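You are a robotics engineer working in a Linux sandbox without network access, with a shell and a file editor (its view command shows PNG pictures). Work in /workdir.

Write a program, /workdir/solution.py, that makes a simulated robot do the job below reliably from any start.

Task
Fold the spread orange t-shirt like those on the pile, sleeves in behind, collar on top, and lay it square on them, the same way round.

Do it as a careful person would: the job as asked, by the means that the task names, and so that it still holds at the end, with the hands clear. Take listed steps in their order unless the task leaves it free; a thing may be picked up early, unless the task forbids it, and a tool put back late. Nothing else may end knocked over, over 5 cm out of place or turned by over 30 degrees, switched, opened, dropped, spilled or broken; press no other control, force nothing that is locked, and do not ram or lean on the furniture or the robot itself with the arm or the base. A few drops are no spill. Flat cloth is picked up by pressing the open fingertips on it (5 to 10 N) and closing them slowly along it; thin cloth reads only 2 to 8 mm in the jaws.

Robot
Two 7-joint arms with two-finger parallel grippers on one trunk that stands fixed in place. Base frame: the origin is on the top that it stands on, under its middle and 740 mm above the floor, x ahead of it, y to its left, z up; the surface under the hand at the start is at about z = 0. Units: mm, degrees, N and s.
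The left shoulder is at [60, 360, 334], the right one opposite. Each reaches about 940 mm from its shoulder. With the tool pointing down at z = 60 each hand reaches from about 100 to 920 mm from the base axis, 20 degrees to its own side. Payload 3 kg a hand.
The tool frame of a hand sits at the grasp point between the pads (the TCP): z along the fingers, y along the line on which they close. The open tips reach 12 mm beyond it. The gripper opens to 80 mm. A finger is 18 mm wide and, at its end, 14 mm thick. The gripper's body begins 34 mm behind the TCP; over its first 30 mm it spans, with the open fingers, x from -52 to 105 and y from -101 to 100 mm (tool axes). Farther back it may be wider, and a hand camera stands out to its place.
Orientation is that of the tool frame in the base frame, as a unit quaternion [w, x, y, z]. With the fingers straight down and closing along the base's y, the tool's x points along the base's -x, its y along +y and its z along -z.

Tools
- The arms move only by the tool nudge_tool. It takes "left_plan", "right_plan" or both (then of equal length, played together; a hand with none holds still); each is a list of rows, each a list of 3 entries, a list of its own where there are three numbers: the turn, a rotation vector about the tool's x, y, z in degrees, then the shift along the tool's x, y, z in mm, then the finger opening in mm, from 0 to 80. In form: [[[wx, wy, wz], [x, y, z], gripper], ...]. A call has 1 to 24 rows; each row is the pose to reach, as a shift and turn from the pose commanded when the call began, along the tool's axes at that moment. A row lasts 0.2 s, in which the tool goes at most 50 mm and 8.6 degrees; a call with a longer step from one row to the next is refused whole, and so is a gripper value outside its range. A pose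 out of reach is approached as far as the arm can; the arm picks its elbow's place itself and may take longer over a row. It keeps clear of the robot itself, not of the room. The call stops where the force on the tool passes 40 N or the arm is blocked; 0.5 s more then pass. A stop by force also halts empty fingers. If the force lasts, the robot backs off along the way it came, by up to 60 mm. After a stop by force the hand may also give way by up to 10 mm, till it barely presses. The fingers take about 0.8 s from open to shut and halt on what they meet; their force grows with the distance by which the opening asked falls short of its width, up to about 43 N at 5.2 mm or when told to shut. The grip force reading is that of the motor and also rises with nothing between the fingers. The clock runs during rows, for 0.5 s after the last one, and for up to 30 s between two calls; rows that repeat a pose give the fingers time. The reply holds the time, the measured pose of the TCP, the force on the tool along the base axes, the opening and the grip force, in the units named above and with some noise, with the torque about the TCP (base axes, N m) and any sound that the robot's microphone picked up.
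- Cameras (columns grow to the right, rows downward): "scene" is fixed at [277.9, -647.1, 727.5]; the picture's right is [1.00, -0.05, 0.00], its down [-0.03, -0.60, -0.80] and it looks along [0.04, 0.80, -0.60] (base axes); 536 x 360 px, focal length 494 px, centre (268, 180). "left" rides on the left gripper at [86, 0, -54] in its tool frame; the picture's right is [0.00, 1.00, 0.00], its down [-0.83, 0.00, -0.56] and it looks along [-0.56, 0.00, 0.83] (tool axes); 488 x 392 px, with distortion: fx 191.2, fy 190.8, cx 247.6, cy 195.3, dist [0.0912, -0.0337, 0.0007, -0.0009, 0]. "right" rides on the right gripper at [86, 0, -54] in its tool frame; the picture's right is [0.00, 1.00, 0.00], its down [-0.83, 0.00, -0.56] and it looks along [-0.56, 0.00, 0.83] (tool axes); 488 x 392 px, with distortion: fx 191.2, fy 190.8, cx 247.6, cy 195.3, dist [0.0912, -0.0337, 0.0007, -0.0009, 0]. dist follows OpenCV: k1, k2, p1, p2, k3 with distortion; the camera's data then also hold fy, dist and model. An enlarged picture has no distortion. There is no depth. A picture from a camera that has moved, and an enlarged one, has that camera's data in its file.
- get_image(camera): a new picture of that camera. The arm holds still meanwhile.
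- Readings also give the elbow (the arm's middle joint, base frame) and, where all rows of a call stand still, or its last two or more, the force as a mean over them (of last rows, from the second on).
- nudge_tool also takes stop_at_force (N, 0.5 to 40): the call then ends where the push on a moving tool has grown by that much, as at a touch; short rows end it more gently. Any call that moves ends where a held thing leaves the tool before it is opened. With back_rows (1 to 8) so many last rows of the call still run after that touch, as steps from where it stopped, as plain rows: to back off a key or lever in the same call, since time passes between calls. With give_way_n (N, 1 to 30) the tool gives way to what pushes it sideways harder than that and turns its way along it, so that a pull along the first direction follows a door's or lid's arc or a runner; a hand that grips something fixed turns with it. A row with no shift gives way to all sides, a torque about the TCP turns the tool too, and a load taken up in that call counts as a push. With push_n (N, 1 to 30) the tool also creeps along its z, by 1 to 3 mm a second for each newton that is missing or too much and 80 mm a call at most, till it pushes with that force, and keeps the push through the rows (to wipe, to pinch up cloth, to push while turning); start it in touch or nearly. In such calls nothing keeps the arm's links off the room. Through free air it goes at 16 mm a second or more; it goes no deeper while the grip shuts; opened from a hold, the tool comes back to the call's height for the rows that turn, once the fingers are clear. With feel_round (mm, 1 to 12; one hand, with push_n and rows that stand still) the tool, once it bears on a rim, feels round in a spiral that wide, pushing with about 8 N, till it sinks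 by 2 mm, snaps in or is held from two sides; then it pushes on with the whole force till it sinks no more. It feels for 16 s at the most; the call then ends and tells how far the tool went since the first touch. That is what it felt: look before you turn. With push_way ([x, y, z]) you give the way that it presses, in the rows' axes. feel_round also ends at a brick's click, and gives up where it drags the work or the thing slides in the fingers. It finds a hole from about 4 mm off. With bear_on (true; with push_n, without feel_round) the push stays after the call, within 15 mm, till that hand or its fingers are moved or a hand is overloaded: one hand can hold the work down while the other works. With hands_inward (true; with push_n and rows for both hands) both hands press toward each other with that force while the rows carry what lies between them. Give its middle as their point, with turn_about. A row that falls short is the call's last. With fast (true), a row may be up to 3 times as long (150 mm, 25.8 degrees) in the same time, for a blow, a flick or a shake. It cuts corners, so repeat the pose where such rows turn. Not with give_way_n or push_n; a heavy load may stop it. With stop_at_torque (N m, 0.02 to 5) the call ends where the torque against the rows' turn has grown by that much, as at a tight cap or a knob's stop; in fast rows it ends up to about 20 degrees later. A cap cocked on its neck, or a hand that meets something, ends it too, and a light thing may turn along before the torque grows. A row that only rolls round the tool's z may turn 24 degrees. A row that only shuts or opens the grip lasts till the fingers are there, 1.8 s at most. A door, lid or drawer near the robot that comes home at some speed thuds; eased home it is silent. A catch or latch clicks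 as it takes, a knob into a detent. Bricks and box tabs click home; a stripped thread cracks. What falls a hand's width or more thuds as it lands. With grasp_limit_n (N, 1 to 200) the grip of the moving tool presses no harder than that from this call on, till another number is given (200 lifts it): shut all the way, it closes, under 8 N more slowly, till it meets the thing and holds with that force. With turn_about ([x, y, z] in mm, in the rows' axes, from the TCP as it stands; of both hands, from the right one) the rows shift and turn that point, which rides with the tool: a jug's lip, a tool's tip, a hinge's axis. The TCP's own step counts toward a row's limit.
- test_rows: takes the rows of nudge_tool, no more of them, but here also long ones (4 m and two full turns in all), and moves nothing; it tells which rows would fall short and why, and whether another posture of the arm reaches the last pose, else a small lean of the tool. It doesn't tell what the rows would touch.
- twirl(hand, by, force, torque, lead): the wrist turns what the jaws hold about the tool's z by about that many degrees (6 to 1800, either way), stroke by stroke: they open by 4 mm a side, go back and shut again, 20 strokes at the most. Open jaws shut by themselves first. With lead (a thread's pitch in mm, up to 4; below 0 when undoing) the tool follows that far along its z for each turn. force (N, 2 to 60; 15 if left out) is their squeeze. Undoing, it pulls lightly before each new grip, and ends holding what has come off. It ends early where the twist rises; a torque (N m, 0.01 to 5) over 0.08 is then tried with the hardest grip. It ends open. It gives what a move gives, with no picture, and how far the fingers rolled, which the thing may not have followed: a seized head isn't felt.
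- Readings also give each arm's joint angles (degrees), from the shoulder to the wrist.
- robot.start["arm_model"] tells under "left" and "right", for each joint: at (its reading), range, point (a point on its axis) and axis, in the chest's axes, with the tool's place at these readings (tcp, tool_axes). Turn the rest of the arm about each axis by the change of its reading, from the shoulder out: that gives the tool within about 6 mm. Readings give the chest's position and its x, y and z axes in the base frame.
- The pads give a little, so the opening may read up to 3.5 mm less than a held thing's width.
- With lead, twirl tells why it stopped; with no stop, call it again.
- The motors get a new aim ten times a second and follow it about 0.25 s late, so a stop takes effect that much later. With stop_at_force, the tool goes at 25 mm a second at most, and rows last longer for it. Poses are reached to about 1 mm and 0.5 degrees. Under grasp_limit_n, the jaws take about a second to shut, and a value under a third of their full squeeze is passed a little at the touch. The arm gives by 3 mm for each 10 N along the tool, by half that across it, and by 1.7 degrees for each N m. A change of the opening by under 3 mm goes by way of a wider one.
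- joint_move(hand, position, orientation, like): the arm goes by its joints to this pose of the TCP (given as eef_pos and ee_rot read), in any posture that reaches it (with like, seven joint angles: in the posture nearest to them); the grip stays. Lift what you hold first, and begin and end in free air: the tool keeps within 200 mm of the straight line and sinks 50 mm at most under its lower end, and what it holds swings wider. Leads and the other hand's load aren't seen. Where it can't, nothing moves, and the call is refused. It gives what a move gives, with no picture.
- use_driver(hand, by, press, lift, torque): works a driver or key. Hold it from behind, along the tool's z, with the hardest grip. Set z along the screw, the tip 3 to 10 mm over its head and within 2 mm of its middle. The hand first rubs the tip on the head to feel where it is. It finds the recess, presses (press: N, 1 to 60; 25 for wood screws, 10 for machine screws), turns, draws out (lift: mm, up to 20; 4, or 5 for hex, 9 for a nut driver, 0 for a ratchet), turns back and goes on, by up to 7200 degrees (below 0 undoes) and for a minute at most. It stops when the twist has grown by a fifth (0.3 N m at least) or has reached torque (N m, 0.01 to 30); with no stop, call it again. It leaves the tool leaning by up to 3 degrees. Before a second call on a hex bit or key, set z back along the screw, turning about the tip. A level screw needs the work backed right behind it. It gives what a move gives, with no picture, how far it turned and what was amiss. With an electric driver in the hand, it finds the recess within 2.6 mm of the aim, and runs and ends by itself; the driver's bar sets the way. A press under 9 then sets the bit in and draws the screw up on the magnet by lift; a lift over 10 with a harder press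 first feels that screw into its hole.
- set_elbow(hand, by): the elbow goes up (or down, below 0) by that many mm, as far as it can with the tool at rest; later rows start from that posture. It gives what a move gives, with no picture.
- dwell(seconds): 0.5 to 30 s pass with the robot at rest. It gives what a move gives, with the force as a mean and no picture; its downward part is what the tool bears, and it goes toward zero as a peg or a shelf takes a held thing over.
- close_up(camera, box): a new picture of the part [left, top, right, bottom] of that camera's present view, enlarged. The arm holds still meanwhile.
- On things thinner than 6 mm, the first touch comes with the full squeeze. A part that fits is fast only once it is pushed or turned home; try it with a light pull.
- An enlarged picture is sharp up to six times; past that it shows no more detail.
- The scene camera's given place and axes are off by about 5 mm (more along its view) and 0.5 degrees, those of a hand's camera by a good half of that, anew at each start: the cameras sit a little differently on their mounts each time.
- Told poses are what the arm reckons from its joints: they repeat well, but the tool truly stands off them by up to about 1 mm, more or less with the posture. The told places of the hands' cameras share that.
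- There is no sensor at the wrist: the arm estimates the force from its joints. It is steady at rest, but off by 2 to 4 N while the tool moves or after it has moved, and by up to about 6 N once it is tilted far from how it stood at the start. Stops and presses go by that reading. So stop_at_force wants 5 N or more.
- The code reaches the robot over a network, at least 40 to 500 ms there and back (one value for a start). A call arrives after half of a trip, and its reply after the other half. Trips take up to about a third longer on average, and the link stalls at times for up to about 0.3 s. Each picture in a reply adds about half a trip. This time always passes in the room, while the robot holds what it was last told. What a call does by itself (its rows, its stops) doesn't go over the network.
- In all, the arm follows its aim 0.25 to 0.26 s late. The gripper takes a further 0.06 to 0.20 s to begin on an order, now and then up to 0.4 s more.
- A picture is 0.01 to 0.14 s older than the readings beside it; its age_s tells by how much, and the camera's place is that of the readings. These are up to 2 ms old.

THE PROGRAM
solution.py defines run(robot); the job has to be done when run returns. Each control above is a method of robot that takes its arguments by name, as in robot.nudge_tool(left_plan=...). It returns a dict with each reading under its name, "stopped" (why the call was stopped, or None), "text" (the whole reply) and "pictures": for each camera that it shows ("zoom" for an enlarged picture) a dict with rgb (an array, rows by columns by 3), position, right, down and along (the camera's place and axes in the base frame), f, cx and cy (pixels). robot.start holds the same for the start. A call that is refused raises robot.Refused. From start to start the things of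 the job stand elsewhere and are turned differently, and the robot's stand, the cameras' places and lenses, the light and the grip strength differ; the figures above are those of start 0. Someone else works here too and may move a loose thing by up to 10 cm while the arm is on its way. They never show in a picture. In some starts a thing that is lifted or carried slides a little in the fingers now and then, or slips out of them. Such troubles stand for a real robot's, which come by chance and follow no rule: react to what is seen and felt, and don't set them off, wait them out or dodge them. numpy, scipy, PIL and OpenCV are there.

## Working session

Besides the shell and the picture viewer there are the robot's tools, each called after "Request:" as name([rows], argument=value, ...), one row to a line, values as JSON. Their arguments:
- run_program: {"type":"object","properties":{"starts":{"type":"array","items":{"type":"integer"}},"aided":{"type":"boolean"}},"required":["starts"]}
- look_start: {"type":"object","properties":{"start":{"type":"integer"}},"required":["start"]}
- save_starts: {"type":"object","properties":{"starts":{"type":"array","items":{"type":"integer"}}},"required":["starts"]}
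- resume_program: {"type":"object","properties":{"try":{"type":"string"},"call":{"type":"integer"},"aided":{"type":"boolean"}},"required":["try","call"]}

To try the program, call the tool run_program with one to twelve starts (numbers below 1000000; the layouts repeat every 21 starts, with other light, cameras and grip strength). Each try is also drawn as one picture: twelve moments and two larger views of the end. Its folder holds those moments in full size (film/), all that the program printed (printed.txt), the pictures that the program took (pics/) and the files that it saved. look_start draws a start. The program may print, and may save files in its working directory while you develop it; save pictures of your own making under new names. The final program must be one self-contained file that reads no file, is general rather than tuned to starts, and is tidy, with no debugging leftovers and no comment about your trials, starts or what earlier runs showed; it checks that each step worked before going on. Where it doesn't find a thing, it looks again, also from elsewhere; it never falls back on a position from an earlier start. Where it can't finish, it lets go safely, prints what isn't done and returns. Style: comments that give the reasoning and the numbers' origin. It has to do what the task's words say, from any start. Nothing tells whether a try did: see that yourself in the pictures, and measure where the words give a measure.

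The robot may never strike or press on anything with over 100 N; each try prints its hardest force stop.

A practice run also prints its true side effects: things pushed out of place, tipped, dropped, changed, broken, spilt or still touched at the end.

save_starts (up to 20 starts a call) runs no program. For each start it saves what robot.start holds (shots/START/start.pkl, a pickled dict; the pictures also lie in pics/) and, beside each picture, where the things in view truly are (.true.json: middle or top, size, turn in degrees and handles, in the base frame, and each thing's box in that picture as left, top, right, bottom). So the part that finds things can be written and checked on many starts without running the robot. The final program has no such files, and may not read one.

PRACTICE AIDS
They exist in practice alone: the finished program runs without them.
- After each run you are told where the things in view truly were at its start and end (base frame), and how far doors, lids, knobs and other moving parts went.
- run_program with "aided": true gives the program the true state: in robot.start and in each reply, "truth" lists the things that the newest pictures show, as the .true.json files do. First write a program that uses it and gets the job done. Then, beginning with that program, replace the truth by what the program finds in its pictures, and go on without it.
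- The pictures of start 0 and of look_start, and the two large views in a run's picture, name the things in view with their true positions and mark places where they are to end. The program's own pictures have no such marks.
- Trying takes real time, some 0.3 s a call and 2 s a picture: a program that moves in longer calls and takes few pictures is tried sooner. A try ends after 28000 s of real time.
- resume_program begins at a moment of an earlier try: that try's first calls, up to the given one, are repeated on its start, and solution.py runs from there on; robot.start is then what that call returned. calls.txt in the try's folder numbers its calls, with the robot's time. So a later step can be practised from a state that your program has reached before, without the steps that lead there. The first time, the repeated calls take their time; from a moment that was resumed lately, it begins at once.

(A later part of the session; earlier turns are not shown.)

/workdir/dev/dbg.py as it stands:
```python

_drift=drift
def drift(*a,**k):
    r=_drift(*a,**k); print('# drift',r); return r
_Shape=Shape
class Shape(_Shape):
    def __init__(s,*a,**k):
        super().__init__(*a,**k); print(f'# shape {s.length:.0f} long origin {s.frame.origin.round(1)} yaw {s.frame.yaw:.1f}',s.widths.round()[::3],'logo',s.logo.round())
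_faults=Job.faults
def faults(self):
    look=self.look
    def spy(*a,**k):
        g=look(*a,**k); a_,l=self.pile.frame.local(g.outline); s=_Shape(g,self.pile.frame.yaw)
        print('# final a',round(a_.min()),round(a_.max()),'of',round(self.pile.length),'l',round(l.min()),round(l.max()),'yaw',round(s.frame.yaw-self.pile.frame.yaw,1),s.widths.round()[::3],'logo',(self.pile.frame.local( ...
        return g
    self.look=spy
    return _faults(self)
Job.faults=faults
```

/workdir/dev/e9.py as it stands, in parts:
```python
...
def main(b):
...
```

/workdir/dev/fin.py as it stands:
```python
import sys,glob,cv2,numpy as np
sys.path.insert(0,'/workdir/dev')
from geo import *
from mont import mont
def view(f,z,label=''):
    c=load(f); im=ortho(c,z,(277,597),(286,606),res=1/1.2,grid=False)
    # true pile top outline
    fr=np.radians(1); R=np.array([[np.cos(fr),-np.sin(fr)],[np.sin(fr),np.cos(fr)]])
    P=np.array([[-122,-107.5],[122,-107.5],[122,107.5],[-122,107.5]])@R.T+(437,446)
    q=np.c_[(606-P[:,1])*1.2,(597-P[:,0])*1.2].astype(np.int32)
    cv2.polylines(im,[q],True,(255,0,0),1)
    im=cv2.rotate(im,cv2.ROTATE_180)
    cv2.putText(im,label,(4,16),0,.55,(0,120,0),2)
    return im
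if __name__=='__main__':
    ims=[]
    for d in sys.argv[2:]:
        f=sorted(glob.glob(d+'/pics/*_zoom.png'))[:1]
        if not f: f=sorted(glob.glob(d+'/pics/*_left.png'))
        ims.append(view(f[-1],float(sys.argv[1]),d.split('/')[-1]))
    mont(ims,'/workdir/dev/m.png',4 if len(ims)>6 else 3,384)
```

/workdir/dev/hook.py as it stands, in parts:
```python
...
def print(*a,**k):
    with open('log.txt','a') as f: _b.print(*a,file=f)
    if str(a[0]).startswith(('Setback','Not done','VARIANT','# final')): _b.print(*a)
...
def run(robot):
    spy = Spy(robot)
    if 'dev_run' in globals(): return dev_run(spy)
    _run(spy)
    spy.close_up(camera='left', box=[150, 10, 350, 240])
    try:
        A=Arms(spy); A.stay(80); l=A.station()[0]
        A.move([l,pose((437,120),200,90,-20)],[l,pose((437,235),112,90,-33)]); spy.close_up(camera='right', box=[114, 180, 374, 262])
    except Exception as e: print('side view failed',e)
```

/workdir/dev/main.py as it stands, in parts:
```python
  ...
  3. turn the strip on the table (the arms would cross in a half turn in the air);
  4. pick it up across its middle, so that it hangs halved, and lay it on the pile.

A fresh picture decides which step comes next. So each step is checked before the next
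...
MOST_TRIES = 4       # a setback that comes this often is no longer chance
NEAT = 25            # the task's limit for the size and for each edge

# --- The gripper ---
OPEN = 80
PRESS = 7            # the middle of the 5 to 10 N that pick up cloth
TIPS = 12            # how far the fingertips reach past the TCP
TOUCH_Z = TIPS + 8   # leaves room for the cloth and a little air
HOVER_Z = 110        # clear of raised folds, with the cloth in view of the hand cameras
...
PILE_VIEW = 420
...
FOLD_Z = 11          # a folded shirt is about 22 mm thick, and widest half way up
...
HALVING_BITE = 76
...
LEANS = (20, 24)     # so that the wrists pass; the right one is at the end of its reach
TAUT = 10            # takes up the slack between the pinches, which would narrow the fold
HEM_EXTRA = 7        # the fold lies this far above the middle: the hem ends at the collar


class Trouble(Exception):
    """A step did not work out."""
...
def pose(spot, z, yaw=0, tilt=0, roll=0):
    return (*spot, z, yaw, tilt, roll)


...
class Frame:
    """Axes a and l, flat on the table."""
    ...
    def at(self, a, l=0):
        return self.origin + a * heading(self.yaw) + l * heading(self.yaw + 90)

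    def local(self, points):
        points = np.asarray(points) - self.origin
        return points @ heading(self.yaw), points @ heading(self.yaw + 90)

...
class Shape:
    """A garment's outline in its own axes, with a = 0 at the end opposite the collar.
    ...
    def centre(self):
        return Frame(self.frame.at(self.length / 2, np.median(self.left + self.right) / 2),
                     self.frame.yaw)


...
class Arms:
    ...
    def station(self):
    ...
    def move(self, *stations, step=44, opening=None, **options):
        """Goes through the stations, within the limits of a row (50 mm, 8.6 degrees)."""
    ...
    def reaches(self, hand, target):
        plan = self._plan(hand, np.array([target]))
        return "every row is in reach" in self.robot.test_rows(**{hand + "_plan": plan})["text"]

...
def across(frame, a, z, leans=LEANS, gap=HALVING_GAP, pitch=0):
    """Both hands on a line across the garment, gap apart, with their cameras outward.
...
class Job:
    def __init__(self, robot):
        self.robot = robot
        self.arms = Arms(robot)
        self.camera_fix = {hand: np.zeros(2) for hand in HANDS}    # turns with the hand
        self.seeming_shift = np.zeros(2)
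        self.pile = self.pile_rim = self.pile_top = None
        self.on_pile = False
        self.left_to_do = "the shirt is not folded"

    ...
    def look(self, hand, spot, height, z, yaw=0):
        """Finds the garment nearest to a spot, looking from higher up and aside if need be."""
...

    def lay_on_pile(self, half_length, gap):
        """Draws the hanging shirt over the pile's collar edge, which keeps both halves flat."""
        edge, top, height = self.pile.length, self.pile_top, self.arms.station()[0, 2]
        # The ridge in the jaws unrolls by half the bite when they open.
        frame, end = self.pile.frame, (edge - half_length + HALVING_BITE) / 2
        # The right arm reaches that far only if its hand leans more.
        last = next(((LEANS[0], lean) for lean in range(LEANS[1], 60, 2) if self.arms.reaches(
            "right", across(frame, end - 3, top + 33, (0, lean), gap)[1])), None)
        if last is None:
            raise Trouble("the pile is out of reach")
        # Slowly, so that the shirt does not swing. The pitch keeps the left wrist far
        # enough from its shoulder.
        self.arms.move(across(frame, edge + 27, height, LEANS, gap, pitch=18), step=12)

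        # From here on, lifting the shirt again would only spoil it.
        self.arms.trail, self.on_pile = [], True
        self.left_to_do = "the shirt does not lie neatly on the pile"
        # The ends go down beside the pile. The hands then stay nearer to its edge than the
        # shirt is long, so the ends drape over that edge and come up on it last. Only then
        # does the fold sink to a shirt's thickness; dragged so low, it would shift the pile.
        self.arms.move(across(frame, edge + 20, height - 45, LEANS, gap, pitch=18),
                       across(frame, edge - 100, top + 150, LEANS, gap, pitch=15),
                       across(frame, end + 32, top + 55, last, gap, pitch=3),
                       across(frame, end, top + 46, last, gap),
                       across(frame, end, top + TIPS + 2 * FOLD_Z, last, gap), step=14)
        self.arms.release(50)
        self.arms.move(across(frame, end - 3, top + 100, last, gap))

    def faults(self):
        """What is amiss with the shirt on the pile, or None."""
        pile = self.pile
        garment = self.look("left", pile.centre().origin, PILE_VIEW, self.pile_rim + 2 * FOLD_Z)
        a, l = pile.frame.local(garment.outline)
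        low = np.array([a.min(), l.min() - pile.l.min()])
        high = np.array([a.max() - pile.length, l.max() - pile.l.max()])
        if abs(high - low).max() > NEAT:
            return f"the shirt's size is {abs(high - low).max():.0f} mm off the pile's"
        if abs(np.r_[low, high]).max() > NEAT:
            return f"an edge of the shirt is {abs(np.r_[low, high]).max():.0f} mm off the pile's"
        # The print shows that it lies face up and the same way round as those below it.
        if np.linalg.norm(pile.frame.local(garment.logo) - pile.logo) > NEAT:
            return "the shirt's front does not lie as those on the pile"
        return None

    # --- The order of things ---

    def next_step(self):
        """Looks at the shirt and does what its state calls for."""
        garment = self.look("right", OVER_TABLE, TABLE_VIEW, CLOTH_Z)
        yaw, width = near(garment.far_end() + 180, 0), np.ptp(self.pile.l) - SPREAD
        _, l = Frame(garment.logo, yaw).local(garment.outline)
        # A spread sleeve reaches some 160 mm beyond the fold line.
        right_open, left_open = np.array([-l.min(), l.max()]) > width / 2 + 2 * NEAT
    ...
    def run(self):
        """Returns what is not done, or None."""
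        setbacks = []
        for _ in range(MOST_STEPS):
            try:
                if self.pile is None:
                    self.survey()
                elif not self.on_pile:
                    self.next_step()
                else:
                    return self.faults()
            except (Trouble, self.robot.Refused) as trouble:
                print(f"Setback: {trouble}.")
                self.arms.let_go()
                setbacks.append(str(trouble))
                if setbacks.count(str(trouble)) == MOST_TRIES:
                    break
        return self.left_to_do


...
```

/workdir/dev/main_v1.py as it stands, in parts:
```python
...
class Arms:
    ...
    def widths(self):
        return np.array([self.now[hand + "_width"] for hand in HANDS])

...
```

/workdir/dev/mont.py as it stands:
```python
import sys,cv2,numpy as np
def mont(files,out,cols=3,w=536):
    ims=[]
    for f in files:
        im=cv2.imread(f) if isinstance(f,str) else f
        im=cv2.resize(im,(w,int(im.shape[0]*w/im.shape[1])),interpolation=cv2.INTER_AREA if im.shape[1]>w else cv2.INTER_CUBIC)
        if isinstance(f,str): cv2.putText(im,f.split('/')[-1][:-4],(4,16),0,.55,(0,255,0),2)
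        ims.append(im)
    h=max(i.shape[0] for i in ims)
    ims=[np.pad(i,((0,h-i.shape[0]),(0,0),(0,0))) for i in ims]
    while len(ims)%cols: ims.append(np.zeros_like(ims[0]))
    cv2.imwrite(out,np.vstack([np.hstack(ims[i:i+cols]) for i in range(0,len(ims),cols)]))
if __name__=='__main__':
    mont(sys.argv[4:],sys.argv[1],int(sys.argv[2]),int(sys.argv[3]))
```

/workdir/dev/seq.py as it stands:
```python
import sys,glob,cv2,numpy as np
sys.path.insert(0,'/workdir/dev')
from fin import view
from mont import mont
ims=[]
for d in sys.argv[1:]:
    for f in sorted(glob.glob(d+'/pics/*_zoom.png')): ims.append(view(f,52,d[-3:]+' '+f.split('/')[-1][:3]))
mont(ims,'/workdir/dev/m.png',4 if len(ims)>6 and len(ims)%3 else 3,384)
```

View /workdir/dev/m.png

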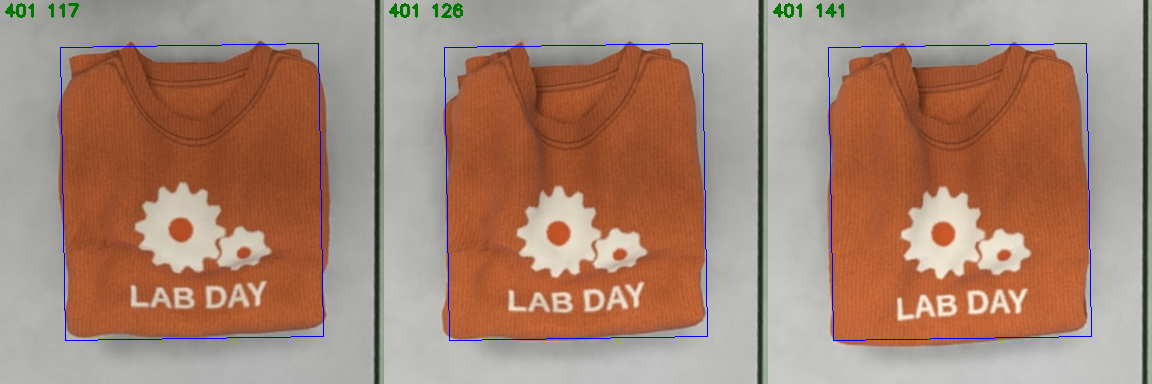

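```bash
cd /workdir; grep -h "# final" runs/025_start*/log.txt | sed 's/.*rim/rim/' | tr '\n' ';'; echo; grep -h "# shape 23" runs/025_start*/log.txt | head -24
python3 - <<'EOF'
p='dev/main.py'
s=open(p).read()
s=s.replace('''  4. pick it up across its middle, so that it hangs halved, and lay it on the pile.
''','''  4. pick it up across its middle, so that it hangs halved, and lay it on the pile;
  5. pat its shoulders in, if they overhang.
''')
s=s.replace('''NEAT = 25            # the task's limit for the size and for each edge
''','''NEAT = 25            # the task's limit for the size and for each edge
STICKING_OUT = 15    # and for any part that sticks out
''')
s=s.replace('''TIPS = 12            # how far the fingertips reach past the TCP
''','''FINGER = 18          # a finger's width
TIPS = 12            # how far the fingertips reach past the TCP
''')
s=s.replace('''HEM_EXTRA = 7        # the fold lies this far above the middle: the hem ends at the collar
''','''HEM_EXTRA = 7        # the fold lies this far above the middle: the hem ends at the collar
SPRING = 6           # a patted edge springs back by this much; a deeper pat would crease it
''')
old=s[s.index("    def lay_on_pile("):s.index("        # Slowly, so that the shirt does not swing.")]
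new='''    def reaching_lean(self, least, frame, a, z, gap):
        """How far the right hand must lean for its arm to reach across to the pile."""
        for lean in range(least, 60, 2):
            if self.arms.reaches("right", across(frame, a, z, (0, lean), gap)[1]):
                return lean
        raise Trouble("the pile is out of reach")

    def lay_on_pile(self, half_length, gap):
        """Draws the hanging shirt over the pile's collar edge, which keeps both halves flat."""
        edge, top, height = self.pile.length, self.pile_top, self.arms.station()[0, 2]
        # The ridge in the jaws unrolls by half the bite when they open.
        end = (edge - half_length + HALVING_BITE) / 2
        # The right hand leans more as it reaches out. That swings the cloth about 2 mm
        # toward the left hand, which the path makes up for.
        frame = Frame(self.pile.frame.at(0, 2), self.pile.frame.yaw)
        last = LEANS[0], self.reaching_lean(LEANS[1], frame, end - 3, top + 33, gap)
'''
s=s.replace(old,new)
old=s[s.index("    def faults(self):"):s.index("    # --- The order of things ---")]
new='''    def pat_sides(self):
        """Pats the shoulders in from both sides, with the fingertips just above the pile."""
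        pile = self.pile
        frame = Frame(pile.frame.at(0, (pile.l.min() + pile.l.max()) / 2), pile.frame.yaw)
        a, z = pile.length - 58, self.pile_top + TIPS + 2    # the shoulders' widest part
        flush = np.ptp(pile.l) + FINGER
        leans = 0, self.reaching_lean(0, frame, a, z, flush - 2 * SPRING)

        def hands(aside, rise=0):
            return across(frame, a, z + rise, leans, flush + 2 * aside)

        clear = NEAT + 10    # outside any shoulder that a pat can mend
        ways_in = [pose(frame.at(a - 100, side * 200), 250, side * 45) for side in (-1, 1)]
        self.arms.move(ways_in, hands(clear, 75), hands(clear), opening=44)
        self.arms.move(hands(-SPRING), step=8)
        self.arms.move(hands(clear - 5), hands(clear, 75), ways_in, step=30)

    def look_at_pile(self):
        """The shirt on the pile, and how far its ends and sides stand out over the pile's."""
        pile = self.pile
        garment = self.look("left", pile.centre().origin, PILE_VIEW, self.pile_rim + 2 * FOLD_Z)
        a, l = pile.frame.local(garment.outline)
        return garment, np.array([[-a.min(), a.max() - pile.length],
                                  [pile.l.min() - l.min(), l.max() - pile.l.max()]])

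    def finish(self):
        """Tidies the shirt on the pile. Returns what is still amiss with it, or None."""
        garment, overhang = self.look_at_pile()
        # The sleeves sag while the shirt hangs, and that can spread its shoulders.
        if overhang[1].max() > STICKING_OUT / 2 and not self.patted:
            self.patted = True    # a second pat would add nothing
            self.pat_sides()
            garment, overhang = self.look_at_pile()
        if abs(overhang.sum(axis=1)).max() > NEAT:
            return "the shirt's size is not that of those on the pile"
        if abs(overhang).max() > NEAT:
            return "an edge of the shirt is not in line with the pile's"
        shape = Shape(garment, self.pile.frame.yaw)
        if abs(shape.l).max() - np.median(shape.widths) / 2 > STICKING_OUT:
            return "a part of the shirt sticks out"
        # The print shows that it lies face up and the same way round as those below it.
        if np.linalg.norm(self.pile.frame.local(garment.logo) - self.pile.logo) > NEAT:
            return "the shirt's front does not lie as those on the pile"
        return None

'''
s=s.replace(old,new)
s=s.replace("return self.faults()","return self.finish()")
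s=s.replace("        self.on_pile = False\n","        self.on_pile = self.patted = False\n")
open(p,'w').write(s)

d=open('dev/dbg.py').read()
d=d[:d.index('_faults=Job.faults')]+'''_lap=Job.look_at_pile
def look_at_pile(self):
    g,o=_lap(self); s=_Shape(g,self.pile.frame.yaw)
    print('# final over',o.round().astype(int).tolist(),'pile',round(self.pile.length),round(np.ptp(self.pile.l)),'yaw',round(s.frame.yaw-self.pile.frame.yaw,1),s.widths.round().astype(int)[::6],'out',round(abs(s.l).max()-np.median(s.widths)/2),'logo',(self.pile.frame.local(g.logo)-self.pile.logo).round(),f'rim {self.pile_rim:.0f}')
    self.robot.close_up(camera='left', box=[150, 10, 350, 240])
    return g,o
Job.look_at_pile=look_at_pile
'''
open('dev/dbg.py','w').write(d)
h=open('dev/hook.py').read()
open('dev/hook_side.py','w').write(h)
open('dev/hook.py','w').write(h[:h.index("    spy.close_up(camera='left'")])
EOF
awk 'length>100{print FILENAME": "FNR": "length}' dev/main.py; cat dev/main.py dev/hook.py dev/dbg.py > solution.py; python3 -c "import solution"
```

```text
rim 21 top 28;rim 39 top 46;rim 26 top 33;rim 35 top 42;rim 27 top 34;rim 31 top 38;rim 32 top 39;rim 34 top 41;rim 32 top 39;rim 31 top 38;rim 31 top 38;rim 29 top 36;
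# shape 236 long origin [556.4 448.8] yaw -179.3 [192. 196. 200. 205. 206. 208. 208. 209. 208.] logo [70.  8.]
# shape 236 long origin [556.5 448.9] yaw -179.2 [192. 197. 200. 205. 206. 208. 209. 209. 208.] logo [70.  8.]
# shape 234 long origin [554.3 448.9] yaw -179.6 [190. 195. 199. 204. 205. 207. 207. 207. 207.] logo [68.  8.]
# shape 234 long origin [554.4 449.5] yaw -179.4 [190. 195. 200. 203. 205. 206. 208. 208. 207.] logo [69.  8.]
# shape 235 long origin [556.  447.5] yaw -180.0 [192. 197. 201. 204. 207. 207. 208. 208. 208.] logo [68.  8.]
# shape 236 long origin [556.2 447.7] yaw -179.7 [192. 197. 201. 204. 207. 207. 208. 208. 208.] logo [68.  8.]
# shape 235 long origin [556.5 450. ] yaw -179.1 [191. 196. 200. 203. 206. 207. 208. 207. 207.] logo [69.  9.]
# shape 236 long origin [557.4 449.6] yaw -179.1 [191. 195. 200. 204. 205. 207. 207. 208. 208.] logo [70.  9.]
# shape 230 long origin [553.4 449.5] yaw -179.3 [187. 191. 196. 199. 201. 203. 204. 203. 203.] logo [78.  9.]
# shape 232 long origin [554.1 449.6] yaw -179.4 [186. 192. 196. 200. 201. 203. 204. 203. 203.] logo [78.  8.]
# shape 234 long origin [555.2 446.7] yaw -179.8 [189. 195. 199. 203. 205. 206. 207. 206. 207.] logo [68.  8.]
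# shape 235 long origin [555.2 447.1] yaw -179.7 [189. 196. 200. 203. 206. 206. 207. 207. 207.] logo [68.  8.]
# shape 235 long origin [556.4 449.1] yaw -179.4 [191. 196. 201. 204. 205. 207. 207. 207. 207.] logo [69.  9.]
# shape 235 long origin [556.5 449. ] yaw -179.4 [192. 196. 201. 204. 206. 207. 207. 208. 208.] logo [69.  8.]
# shape 235 long origin [555.2 447.8] yaw -179.7 [191. 196. 200. 204. 206. 206. 208. 208. 207.] logo [68.  8.]
# shape 235 long origin [555.2 448. ] yaw -179.6 [191. 197. 200. 204. 206. 207. 208. 207. 207.] logo [69.  8.]
# shape 234 long origin [554.3 448.2] yaw -179.4 [190. 195. 199. 202. 205. 205. 206. 207. 206.] logo [67.  8.]
# shape 234 long origin [554.3 447.9] yaw -179.5 [189. 195. 199. 203. 205. 205. 207. 207. 207.] logo [67.  8.]
# shape 234 long origin [554.6 450.1] yaw -179.0 [190. 195. 198. 202. 205. 206. 207. 207. 206.] logo [67.  8.]
# shape 234 long origin [554.6 449.5] yaw -179.2 [189. 195. 199. 202. 205. 206. 207. 206. 206.] logo [67.  8.]
# shape 235 long origin [555.2 447.3] yaw -179.6 [191. 196. 200. 204. 206. 206. 207. 208. 208.] logo [69.  8.]
# shape 234 long origin [555.  446.5] yaw -180.0 [191. 196. 201. 204. 206. 206. 208. 208. 208.] logo [68.  8.]
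# shape 235 long origin [556.4 449.1] yaw -179.5 [192. 196. 201. 204. 207. 207. 208. 208. 207.] logo [70.  9.]
# shape 236 long origin [556.3 448.6] yaw -179.6 [192. 196. 200. 204. 207. 207. 208. 208. 208.] logo [70.  9.]
```

```bash
cd /workdir; python3 - <<'EOF'
p='dev/main.py'
s=open(p).read()
s=s.replace("self.pile_top + TIPS + 2    # the shoulders' widest part","self.pile_top + TIPS + 4    # the shoulders' widest part")
s=s.replace('''        self.arms.move(hands(-SPRING), step=8)
''','''        with suppress(Trouble):    # a stop means that the fingers have met the pile
            self.arms.move(hands(-SPRING), step=4, stop_at_force=8)
''')
open(p,'w').write(s)
EOF
cat dev/main.py dev/hook.py dev/dbg.py > solution.py; python3 -c "import solution"
```

```text
(no output)
```

Request:
run_program(starts=[411,412,413,414,415,416,417,418,419,422,427,428], aided=true)

```text
start 411: the program ran to its end; ended at 168 s after 88 calls; force stops 2, the hardest at 40 N; side effects: none; picture: runs/030_start411/film.png
truly, at the start (base frame, mm): spread orange t-shirt middle [354.0, 7.0, 2.0], its own corners (two of the hem, then the upper outer ends) [[77.0, 162.0, 2.0], [114.0, -201.0, 3.0], [508.0, -253.0, 3.0], [452.0, 293.0, 3.0]], the middle of its top edge [577.0, 30.0, 2.0], 100% lying open; folded orange t-shirt middle [437.0, 446.0, 31.0], turned 91.0 degrees; folded orange t-shirt middle [440.0, 442.0, 10.0], turned 89.0 degrees
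truly, at the end (base frame, mm): spread orange t-shirt middle [450.0, 439.0, 53.0], its own corners (two of the hem, then the upper outer ends) [[322.0, 398.0, 53.0], [319.0, 470.0, 52.0], [412.0, 414.0, 47.0], [407.0, 465.0, 54.0]], the middle of its top edge [338.0, 430.0, 54.0], 28% lying open; folded orange t-shirt middle [440.0, 447.0, 31.0], turned 90.0 degrees
# final over [[5, 8], [10, 5]] pile 232 208 yaw -0.5 [200 202 214 223 219] out 5 logo [-9. -2.] rim 28
# final over [[9, 3], [-3, 16]] pile 232 208 yaw 2.1 [201 203 212 216 218] out 5 logo [-13.   7.] rim 28

start 412: the program ran to its end; ended at 178 s after 91 calls; force stops 0; side effects: none; picture: runs/030_start412/film.png
truly, at the start (base frame, mm): spread orange t-shirt middle [327.0, 1.0, 2.0], its own corners (two of the hem, then the upper outer ends) [[39.0, 135.0, 2.0], [103.0, -224.0, 3.0], [499.0, -248.0, 3.0], [404.0, 293.0, 3.0]], the middle of its top edge [548.0, 39.0, 2.0], 100% lying open; folded orange t-shirt middle [437.0, 446.0, 31.0], turned 91.0 degrees; folded orange t-shirt middle [440.0, 442.0, 10.0], turned 89.0 degrees
truly, at the end (base frame, mm): spread orange t-shirt middle [447.0, 460.0, 53.0], its own corners (two of the hem, then the upper outer ends) [[322.0, 426.0, 52.0], [325.0, 505.0, 52.0], [408.0, 453.0, 46.0], [392.0, 482.0, 56.0]], the middle of its top edge [333.0, 460.0, 55.0], 28% lying open; folded orange t-shirt middle [444.0, 445.0, 10.0], turned 90.0 degrees
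# final over [[6, 8], [9, 14]] pile 235 210 yaw 1.9 [203 206 220 232 226] out 7 logo [ 3. -9.] rim 27
# final over [[10, 6], [19, 3]] pile 235 210 yaw 2.6 [204 209 219 227 225] out 7 logo [ -2. -21.] rim 27

start 413: the program ran to its end; ended at 208 s after 92 calls; force stops 0; side effects: none; picture: runs/030_start413/film.png
truly, at the start (base frame, mm): spread orange t-shirt middle [308.0, -31.0, 2.0], its own corners (two of the hem, then the upper outer ends) [[52.0, 156.0, 2.0], [45.0, -208.0, 3.0], [429.0, -308.0, 3.0], [440.0, 241.0, 3.0]], the middle of its top edge [532.0, -35.0, 2.0], 100% lying open; folded orange t-shirt middle [437.0, 446.0, 31.0], turned 91.0 degrees; folded orange t-shirt middle [440.0, 442.0, 10.0], turned 89.0 degrees
truly, at the end (base frame, mm): spread orange t-shirt middle [450.0, 431.0, 53.0], its own corners (two of the hem, then the upper outer ends) [[326.0, 386.0, 52.0], [327.0, 461.0, 52.0], [420.0, 397.0, 52.0], [394.0, 448.0, 50.0]], the middle of its top edge [334.0, 434.0, 53.0], 28% lying open; folded orange t-shirt middle [441.0, 445.0, 31.0], turned 89.0 degrees
# final over [[6, 11], [12, 12]] pile 235 210 yaw 1.7 [205 210 224 233 231] out 5 logo [ 2. -9.] rim 28
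# final over [[9, 4], [-3, 20]] pile 235 210 yaw -0.6 [206 210 221 224 224] out 4 logo [-3.  5.] rim 28

start 414: the program ran to its end; ended at 179 s after 88 calls; force stops 0; side effects: none; picture: runs/030_start414/film.png
truly, at the start (base frame, mm): spread orange t-shirt middle [304.0, -60.0, 2.0], its own corners (two of the hem, then the upper outer ends) [[38.0, 113.0, 2.0], [51.0, -251.0, 3.0], [441.0, -329.0, 3.0], [421.0, 219.0, 3.0]], the middle of its top edge [528.0, -51.0, 2.0], 100% lying open; folded orange t-shirt middle [437.0, 446.0, 31.0], turned 91.0 degrees; folded orange t-shirt middle [440.0, 442.0, 10.0], turned 89.0 degrees
truly, at the end (base frame, mm): spread orange t-shirt middle [448.0, 447.0, 53.0], its own corners (two of the hem, then the upper outer ends) [[321.0, 413.0, 53.0], [326.0, 494.0, 53.0], [404.0, 455.0, 46.0], [391.0, 472.0, 57.0]], the middle of its top edge [331.0, 452.0, 55.0], 28% lying open; folded orange t-shirt middle [437.0, 446.0, 31.0], turned 91.0 degrees; folded orange t-shirt middle [440.0, 442.0, 10.0], turned 89.0 degrees
# final over [[13, 6], [9, 10]] pile 235 211 yaw 0.1 [204 202 215 227 228] out 8 logo [-2. -8.] rim 34
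# final over [[13, 7], [5, 9]] pile 235 211 yaw -0.0 [203 203 214 220 220] out 8 logo [-2. -7.] rim 34

start 415: the program ran to its end; ended at 180 s after 88 calls; force stops 0; side effects: none; picture: runs/030_start415/film.png
truly, at the start (base frame, mm): spread orange t-shirt middle [375.0, -5.0, 2.0], its own corners (two of the hem, then the upper outer ends) [[94.0, 142.0, 2.0], [141.0, -219.0, 3.0], [536.0, -260.0, 3.0], [465.0, 284.0, 3.0]], the middle of its top edge [597.0, 24.0, 2.0], 100% lying open; folded orange t-shirt middle [437.0, 446.0, 31.0], turned 91.0 degrees; folded orange t-shirt middle [440.0, 442.0, 10.0], turned 89.0 degrees
truly, at the end (base frame, mm): spread orange t-shirt middle [446.0, 450.0, 53.0], its own corners (two of the hem, then the upper outer ends) [[316.0, 368.0, 54.0], [322.0, 486.0, 52.0], [400.0, 444.0, 46.0], [407.0, 486.0, 55.0]], the middle of its top edge [329.0, 453.0, 51.0], 28% lying open
# final over [[8, 6], [13, 8]] pile 234 210 yaw -0.4 [203 200 211 223 230] out 12 logo [  2. -16.] rim 33
# final over [[8, 7], [10, 6]] pile 234 210 yaw -0.1 [203 201 210 218 223] out 9 logo [  1. -16.] rim 33

start 416: the program ran to its end; ended at 168 s after 88 calls; force stops 0; side effects: none; picture: runs/030_start416/film.png
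truly, at the start (base frame, mm): spread orange t-shirt middle [340.0, -64.0, 2.0], its own corners (two of the hem, then the upper outer ends) [[94.0, 137.0, 2.0], [68.0, -227.0, 3.0], [447.0, -346.0, 3.0], [486.0, 201.0, 3.0]], the middle of its top edge [563.0, -80.0, 2.0], 100% lying open; folded orange t-shirt middle [437.0, 446.0, 31.0], turned 91.0 degrees; folded orange t-shirt middle [440.0, 442.0, 10.0], turned 89.0 degrees
truly, at the end (base frame, mm): spread orange t-shirt middle [447.0, 447.0, 54.0], its own corners (two of the hem, then the upper outer ends) [[316.0, 375.0, 51.0], [317.0, 497.0, 51.0], [418.0, 411.0, 46.0], [413.0, 488.0, 59.0]], the middle of its top edge [332.0, 452.0, 53.0], 28% lying open; folded orange t-shirt middle [438.0, 447.0, 31.0], turned 91.0 degrees; folded orange t-shirt middle [441.0, 443.0, 10.0], turned 88.0 degrees
# final over [[8, 5], [13, 7]] pile 236 211 yaw -0.8 [206 205 214 224 229] out 8 logo [  0. -11.] rim 29
# final over [[8, 6], [9, 4]] pile 236 211 yaw -0.6 [206 206 215 222 223] out 5 logo [  0. -11.] rim 29

start 417: the program ran to its end; ended at 177 s after 91 calls; force stops 0; side effects: none; picture: runs/030_start417/film.png
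truly, at the start (base frame, mm): spread orange t-shirt middle [361.0, -11.0, 2.0], its own corners (two of the hem, then the upper outer ends) [[88.0, 150.0, 2.0], [116.0, -213.0, 3.0], [509.0, -275.0, 3.0], [466.0, 272.0, 2.0]], the middle of its top edge [584.0, 6.0, 2.0], 100% lying open; folded orange t-shirt middle [437.0, 446.0, 31.0], turned 91.0 degrees; folded orange t-shirt middle [440.0, 442.0, 10.0], turned 89.0 degrees
truly, at the end (base frame, mm): spread orange t-shirt middle [450.0, 447.0, 54.0], its own corners (two of the hem, then the upper outer ends) [[326.0, 402.0, 51.0], [319.0, 491.0, 51.0], [420.0, 408.0, 53.0], [407.0, 480.0, 53.0]], the middle of its top edge [336.0, 451.0, 56.0], 27% lying open; folded orange t-shirt middle [438.0, 446.0, 31.0], turned 92.0 degrees
# final over [[5, 3], [10, 8]] pile 234 209 yaw -0.7 [203 204 219 227 224] out 4 logo [ -3. -10.] rim 30
# final over [[6, 3], [8, 6]] pile 234 209 yaw -0.7 [203 204 218 222 218] out 2 logo [-4. -9.] rim 30

start 418: the program ran to its end; ended at 190 s after 89 calls; force stops 0; side effects: none; picture: runs/030_start418/film.png
truly, at the start (base frame, mm): spread orange t-shirt middle [320.0, -53.0, 2.0], its own corners (two of the hem, then the upper outer ends) [[87.0, 162.0, 2.0], [38.0, -200.0, 3.0], [409.0, -342.0, 2.0], [482.0, 202.0, 2.0]], the middle of its top edge [542.0, -83.0, 2.0], 100% lying open; folded orange t-shirt middle [437.0, 446.0, 31.0], turned 91.0 degrees; folded orange t-shirt middle [440.0, 442.0, 10.0], turned 89.0 degrees
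truly, at the end (base frame, mm): spread orange t-shirt middle [449.0, 447.0, 53.0], its own corners (two of the hem, then the upper outer ends) [[322.0, 407.0, 55.0], [326.0, 492.0, 52.0], [412.0, 405.0, 56.0], [397.0, 471.0, 54.0]], the middle of its top edge [334.0, 454.0, 49.0], 28% lying open
# final over [[10, 6], [9, 13]] pile 233 208 yaw -0.8 [201 199 215 227 229] out 9 logo [-7. -5.] rim 30
# final over [[13, 7], [11, 4]] pile 233 208 yaw -2.6 [202 198 213 218 217] out 4 logo [-9. -9.] rim 30

start 419: the program ran to its end; ended at 171 s after 89 calls; force stops 0; side effects: none; picture: runs/030_start419/film.png
truly, at the start (base frame, mm): spread orange t-shirt middle [309.0, -82.0, 2.0], its own corners (two of the hem, then the upper outer ends) [[78.0, 136.0, 2.0], [26.0, -225.0, 3.0], [395.0, -372.0, 2.0], [474.0, 171.0, 3.0]], the middle of its top edge [531.0, -115.0, 2.0], 100% lying open; folded orange t-shirt middle [437.0, 446.0, 31.0], turned 91.0 degrees; folded orange t-shirt middle [440.0, 442.0, 10.0], turned 89.0 degrees
truly, at the end (base frame, mm): spread orange t-shirt middle [446.0, 453.0, 55.0], its own corners (two of the hem, then the upper outer ends) [[319.0, 419.0, 54.0], [318.0, 498.0, 51.0], [411.0, 437.0, 47.0], [399.0, 479.0, 57.0]], the middle of its top edge [330.0, 458.0, 53.0], 27% lying open; folded orange t-shirt middle [439.0, 451.0, 31.0], turned 90.0 degrees; folded orange t-shirt middle [441.0, 447.0, 10.0], turned 88.0 degrees
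# final over [[5, 10], [6, 8]] pile 235 210 yaw 0.8 [205 207 217 223 219] out 3 logo [  4. -12.] rim 30
# final over [[7, 9], [10, 0]] pile 235 210 yaw 0.8 [205 207 216 217 214] out 3 logo [  3. -18.] rim 30

start 422: the program ran to its end; ended at 175 s after 90 calls; force stops 0; side effects: none; picture: runs/030_start422/film.png
truly, at the start (base frame, mm): spread orange t-shirt middle [322.0, -18.0, 2.0], its own corners (two of the hem, then the upper outer ends) [[46.0, 138.0, 2.0], [81.0, -225.0, 3.0], [475.0, -279.0, 3.0], [421.0, 267.0, 3.0]], the middle of its top edge [545.0, 4.0, 2.0], 100% lying open; folded orange t-shirt middle [437.0, 446.0, 31.0], turned 91.0 degrees; folded orange t-shirt middle [440.0, 442.0, 10.0], turned 89.0 degrees
truly, at the end (base frame, mm): spread orange t-shirt middle [439.0, 449.0, 54.0], its own corners (two of the hem, then the upper outer ends) [[305.0, 372.0, 50.0], [314.0, 489.0, 51.0], [391.0, 457.0, 47.0], [399.0, 476.0, 58.0]], the middle of its top edge [326.0, 460.0, 52.0], 27% lying open; folded orange t-shirt middle [438.0, 448.0, 31.0], turned 91.0 degrees; folded orange t-shirt middle [441.0, 444.0, 10.0], turned 88.0 degrees
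# final over [[-4, 16], [11, 11]] pile 233 209 yaw 0.9 [206 206 214 226 228] out 8 logo [ 10. -15.] rim 24
# final over [[-3, 16], [10, 6]] pile 233 209 yaw 1.0 [205 206 214 224 221] out 6 logo [  8. -16.] rim 24

start 427: the program ran to its end; ended at 207 s after 104 calls; force stops 3, the hardest at 40 N; side effects: none; picture: runs/030_start427/film.png
truly, at the start (base frame, mm): spread orange t-shirt middle [366.0, -12.0, 2.0], its own corners (two of the hem, then the upper outer ends) [[98.0, 158.0, 2.0], [115.0, -206.0, 3.0], [506.0, -280.0, 3.0], [480.0, 268.0, 3.0]], the middle of its top edge [590.0, -1.0, 2.0], 100% lying open; folded orange t-shirt middle [437.0, 446.0, 31.0], turned 91.0 degrees; folded orange t-shirt middle [440.0, 442.0, 10.0], turned 89.0 degrees
truly, at the end (base frame, mm): spread orange t-shirt middle [448.0, 448.0, 54.0], its own corners (two of the hem, then the upper outer ends) [[313.0, 364.0, 56.0], [317.0, 489.0, 52.0], [396.0, 460.0, 49.0], [418.0, 480.0, 59.0]], the middle of its top edge [332.0, 448.0, 57.0], 28% lying open; folded orange t-shirt middle [437.0, 446.0, 31.0], turned 91.0 degrees; folded orange t-shirt middle [440.0, 442.0, 10.0], turned 89.0 degrees
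Setback: a move was stopped: stopped in row 11 (left hand): the arm was blocked (arm near the other arm); the commanded pose is now the measured one.
Setback: a hand fell short of its place.
Setback: the fingers do not bear on the cloth.
# final over [[9, 11], [7, 7]] pile 235 210 yaw 0.1 [203 200 214 223 221] out 6 logo [ -3. -13.] rim 35

start 428: the program ran to its end; ended at 172 s after 93 calls; force stops 0; side effects: none; picture: runs/030_start428/film.png
truly, at the start (base frame, mm): spread orange t-shirt middle [307.0, -22.0, 2.0], its own corners (two of the hem, then the upper outer ends) [[49.0, 162.0, 2.0], [46.0, -203.0, 3.0], [432.0, -297.0, 3.0], [436.0, 251.0, 3.0]], the middle of its top edge [531.0, -24.0, 2.0], 100% lying open; folded orange t-shirt middle [437.0, 446.0, 31.0], turned 91.0 degrees; folded orange t-shirt middle [440.0, 442.0, 10.0], turned 89.0 degrees
truly, at the end (base frame, mm): spread orange t-shirt middle [446.0, 445.0, 54.0], its own corners (two of the hem, then the upper outer ends) [[320.0, 373.0, 51.0], [320.0, 470.0, 51.0], [390.0, 453.0, 48.0], [401.0, 470.0, 62.0]], the middle of its top edge [331.0, 443.0, 56.0], 27% lying open; folded orange t-shirt middle [438.0, 444.0, 31.0], turned 93.0 degrees; folded orange t-shirt middle [440.0, 439.0, 10.0], turned 90.0 degrees
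# final over [[5, 7], [8, 11]] pile 235 210 yaw 0.4 [203 201 213 218 227] out 11 logo [  0. -11.] rim 33
# final over [[6, 8], [3, 9]] pile 235 210 yaw 1.6 [203 200 211 211 214] out 7 logo [  0. -10.] rim 33
```

```bash
cd /workdir; for n in 411 412 413 414; do echo == $n; awk '/# final/{c++} c>=1' runs/030_start$n/log.txt | cut -c1-330 | sed 's/J\[[^]]*\]//g; s/real=[0-9]*//'; done; python3 dev/seq.py runs/030_start41[1-6]
```

```text
== 411
# final over [[5, 8], [10, 5]] pile 232 208 yaw -0.5 [200 202 214 223 219] out 5 logo [-9. -2.] rim 28
[81]   truth left [446.0, 449.0, 53.0] 78.0 [[315.0, 414.0, 56.0], [316.0, 489.0, 51.0], [406.0, 428.0, 47.0], [404.0, 476.0, 53.0]] [333.0, 444.0, 56.0]
[83] rows=20  t=158.8   | [379, 595, 50] F-1.3 w44.1 g0.1  | [380, 298, 48] F-0.8 w43.5 g0.1 
[84] rows=11  t=161.8  stopped in row 11 (right hand): the force on the tool changed by as much as was asked; the commanded pose now lies on the row's line, as far along as the tool got | [379, 559, 51] F-0.9 w44.1 g0.0  | [381, 334, 52] F-0.2 w43.5 g0.0 
[85] rows=11  t=164.6   | [478, 648, 249] F-1.0 w44.1 g0.1  | [480, 248, 249] F-1.6 w43.5 g0.1 
[86] rows=12  t=167.6   | [502, 448, 342] F-1.0 w80.0 g0.0  | [482, -261, 279] F-0.7 w79.6 g0.1 
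[87]   truth left [450.0, 439.0, 53.0] 78.0 [[322.0, 398.0, 53.0], [319.0, 470.0, 52.0], [412.0, 414.0, 47.0], [407.0, 465.0, 54.0]] [338.0, 430.0, 54.0]
# final over [[9, 3], [-3, 16]] pile 232 208 yaw 2.1 [201 203 212 216 218] out 5 logo [-13.   7.] rim 28
[88]   truth left [450.0, 439.0, 53.0] 78.0 [[322.0, 398.0, 53.0], [319.0, 470.0, 52.0], [412.0, 414.0, 47.0], [407.0, 465.0, 54.0]] [338.0, 430.0, 54.0]
# shape 243 long origin [561.7 446. ] yaw -177.4 [201. 198. 203. 206. 212. 215. 216. 221. 218.] logo [67.  6.]
The shirt lies folded on the pile.
== 412
# final over [[6, 8], [9, 14]] pile 235 210 yaw 1.9 [203 206 220 232 226] out 7 logo [ 3. -9.] rim 27
[84]   truth left [444.0, 447.0, 53.0] 75.0 [[319.0, 412.0, 53.0], [320.0, 488.0, 52.0], [404.0, 436.0, 46.0], [388.0, 469.0, 56.0]] [330.0, 447.0, 57.0]
[86] rows=21  t=167.9   | [377, 596, 51] F0.3 w44.0 g0.1  | [384, 298, 50] F2.3 w44.0 g0.1 
[87] rows=11  t=170.9  stopped in row 11 (left hand): the force on the tool changed by as much as was asked; the commanded pose now lies on the row's line, as far along as the tool got | [378, 560, 51] F-0.5 w44.0 g0.1  | [381, 332, 48] F2.7 w44.0 g0.6 
[88] rows=11  t=174.0   | [478, 646, 249] F-0.2 w44.0 g0.1  | [483, 246, 250] F2.8 w44.0 g0.0 
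[89] rows=12  t=177.1   | [503, 446, 341] F-0.6 w80.0 g0.1  | [479, -260, 282] F2.3 w80.0 g0.0 
[90]   truth left [447.0, 460.0, 53.0] 74.0 [[322.0, 426.0, 52.0], [325.0, 505.0, 52.0], [408.0, 453.0, 46.0], [392.0, 482.0, 56.0]] [333.0, 460.0, 55.0]
# final over [[10, 6], [19, 3]] pile 235 210 yaw 2.6 [204 209 219 227 225] out 7 logo [ -2. -21.] rim 27
[91]   truth left [447.0, 460.0, 53.0] 74.0 [[322.0, 426.0, 52.0], [325.0, 505.0, 52.0], [408.0, 453.0, 46.0], [392.0, 482.0, 56.0]] [333.0, 460.0, 55.0]
# shape 256 long origin [569.1 465.3] yaw -176.7 [204. 203. 209. 213. 219. 224. 227. 230. 225.] logo [80.  1.]
The shirt lies folded on the pile.
== 413
# final over [[6, 11], [12, 12]] pile 235 210 yaw 1.7 [205 210 224 233 231] out 5 logo [ 2. -9.] rim 28
[85]   truth left [444.0, 447.0, 53.0] 75.0 [[317.0, 400.0, 55.0], [322.0, 486.0, 52.0], [411.0, 417.0, 49.0], [390.0, 467.0, 49.0]] [329.0, 455.0, 56.0]
[87] rows=20  t=196.3   | [380, 595, 51] F1.2 w44.1 g0.1  | [383, 298, 52] F2.2 w44.1 g0.1 
[88] rows=11  t=199.6  stopped in row 11 (left hand): the force on the tool changed by as much as was asked; the commanded pose now lies on the row's line, as far along as the tool got | [378, 558, 51] F1.2 w44.1 g0.1  | [380, 333, 51] F1.8 w44.1 g0.0 
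[89] rows=11  t=202.8   | [479, 647, 250] F0.8 w44.1 g0.1  | [481, 247, 250] F1.6 w44.1 g0.0 
[90] rows=12  t=206.2   | [504, 447, 342] F1.8 w80.1 g0.0  | [479, -261, 278] F1.8 w80.1 g0.1 
[91]   truth left [450.0, 431.0, 53.0] 75.0 [[326.0, 386.0, 52.0], [327.0, 461.0, 52.0], [420.0, 397.0, 52.0], [394.0, 448.0, 50.0]] [334.0, 434.0, 53.0]
# final over [[9, 4], [-3, 20]] pile 235 210 yaw -0.6 [206 210 221 224 224] out 4 logo [-3.  5.] rim 28
[92]   truth left [450.0, 431.0, 53.0] 75.0 [[326.0, 386.0, 52.0], [327.0, 461.0, 52.0], [420.0, 397.0, 52.0], [394.0, 448.0, 50.0]] [334.0, 434.0, 53.0]
# shape 249 long origin [566.  433.5] yaw -180.0 [206. 203. 210. 216. 221. 223. 224. 226. 224.] logo [75. -0.]
The shirt lies folded on the pile.
== 414
# final over [[13, 6], [9, 10]] pile 235 211 yaw 0.1 [204 202 215 227 228] out 8 logo [-2. -8.] rim 34
[81]   truth left [448.0, 448.0, 53.0] 76.0 [[321.0, 413.0, 53.0], [326.0, 495.0, 54.0], [404.0, 456.0, 46.0], [391.0, 473.0, 57.0]] [331.0, 452.0, 55.0]
[83] rows=20  t=169.4   | [378, 596, 57] F0.3 w43.7 g0.0  | [381, 297, 56] F0.9 w43.7 g0.1 
[84] rows=11  t=172.3   | [379, 555, 57] F0.6 w43.7 g0.1  | [378, 338, 57] F0.9 w43.7 g0.0 
[85] rows=11  t=175.2   | [480, 647, 250] F-0.9 w43.7 g0.0  | [480, 245, 250] F2.3 w43.7 g0.0 
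[86] rows=12  t=178.5   | [501, 448, 342] F-1.2 w79.7 g0.1  | [483, -259, 281] F2.0 w79.7 g0.2 
[87]   truth left [448.0, 447.0, 53.0] 76.0 [[321.0, 413.0, 53.0], [326.0, 494.0, 53.0], [404.0, 455.0, 46.0], [391.0, 472.0, 57.0]] [331.0, 452.0, 55.0]
# final over [[13, 7], [5, 9]] pile 235 211 yaw -0.0 [203 203 214 220 220] out 8 logo [-2. -7.] rim 34
[88]   truth left [448.0, 447.0, 53.0] 76.0 [[321.0, 413.0, 53.0], [326.0, 494.0, 53.0], [404.0, 455.0, 46.0], [391.0, 472.0, 57.0]] [331.0, 452.0, 55.0]
# shape 255 long origin [569.1 447.1] yaw -179.9 [203. 198. 203. 208. 214. 219. 220. 225. 220.] logo [78.  0.]
The shirt lies folded on the pile.
```

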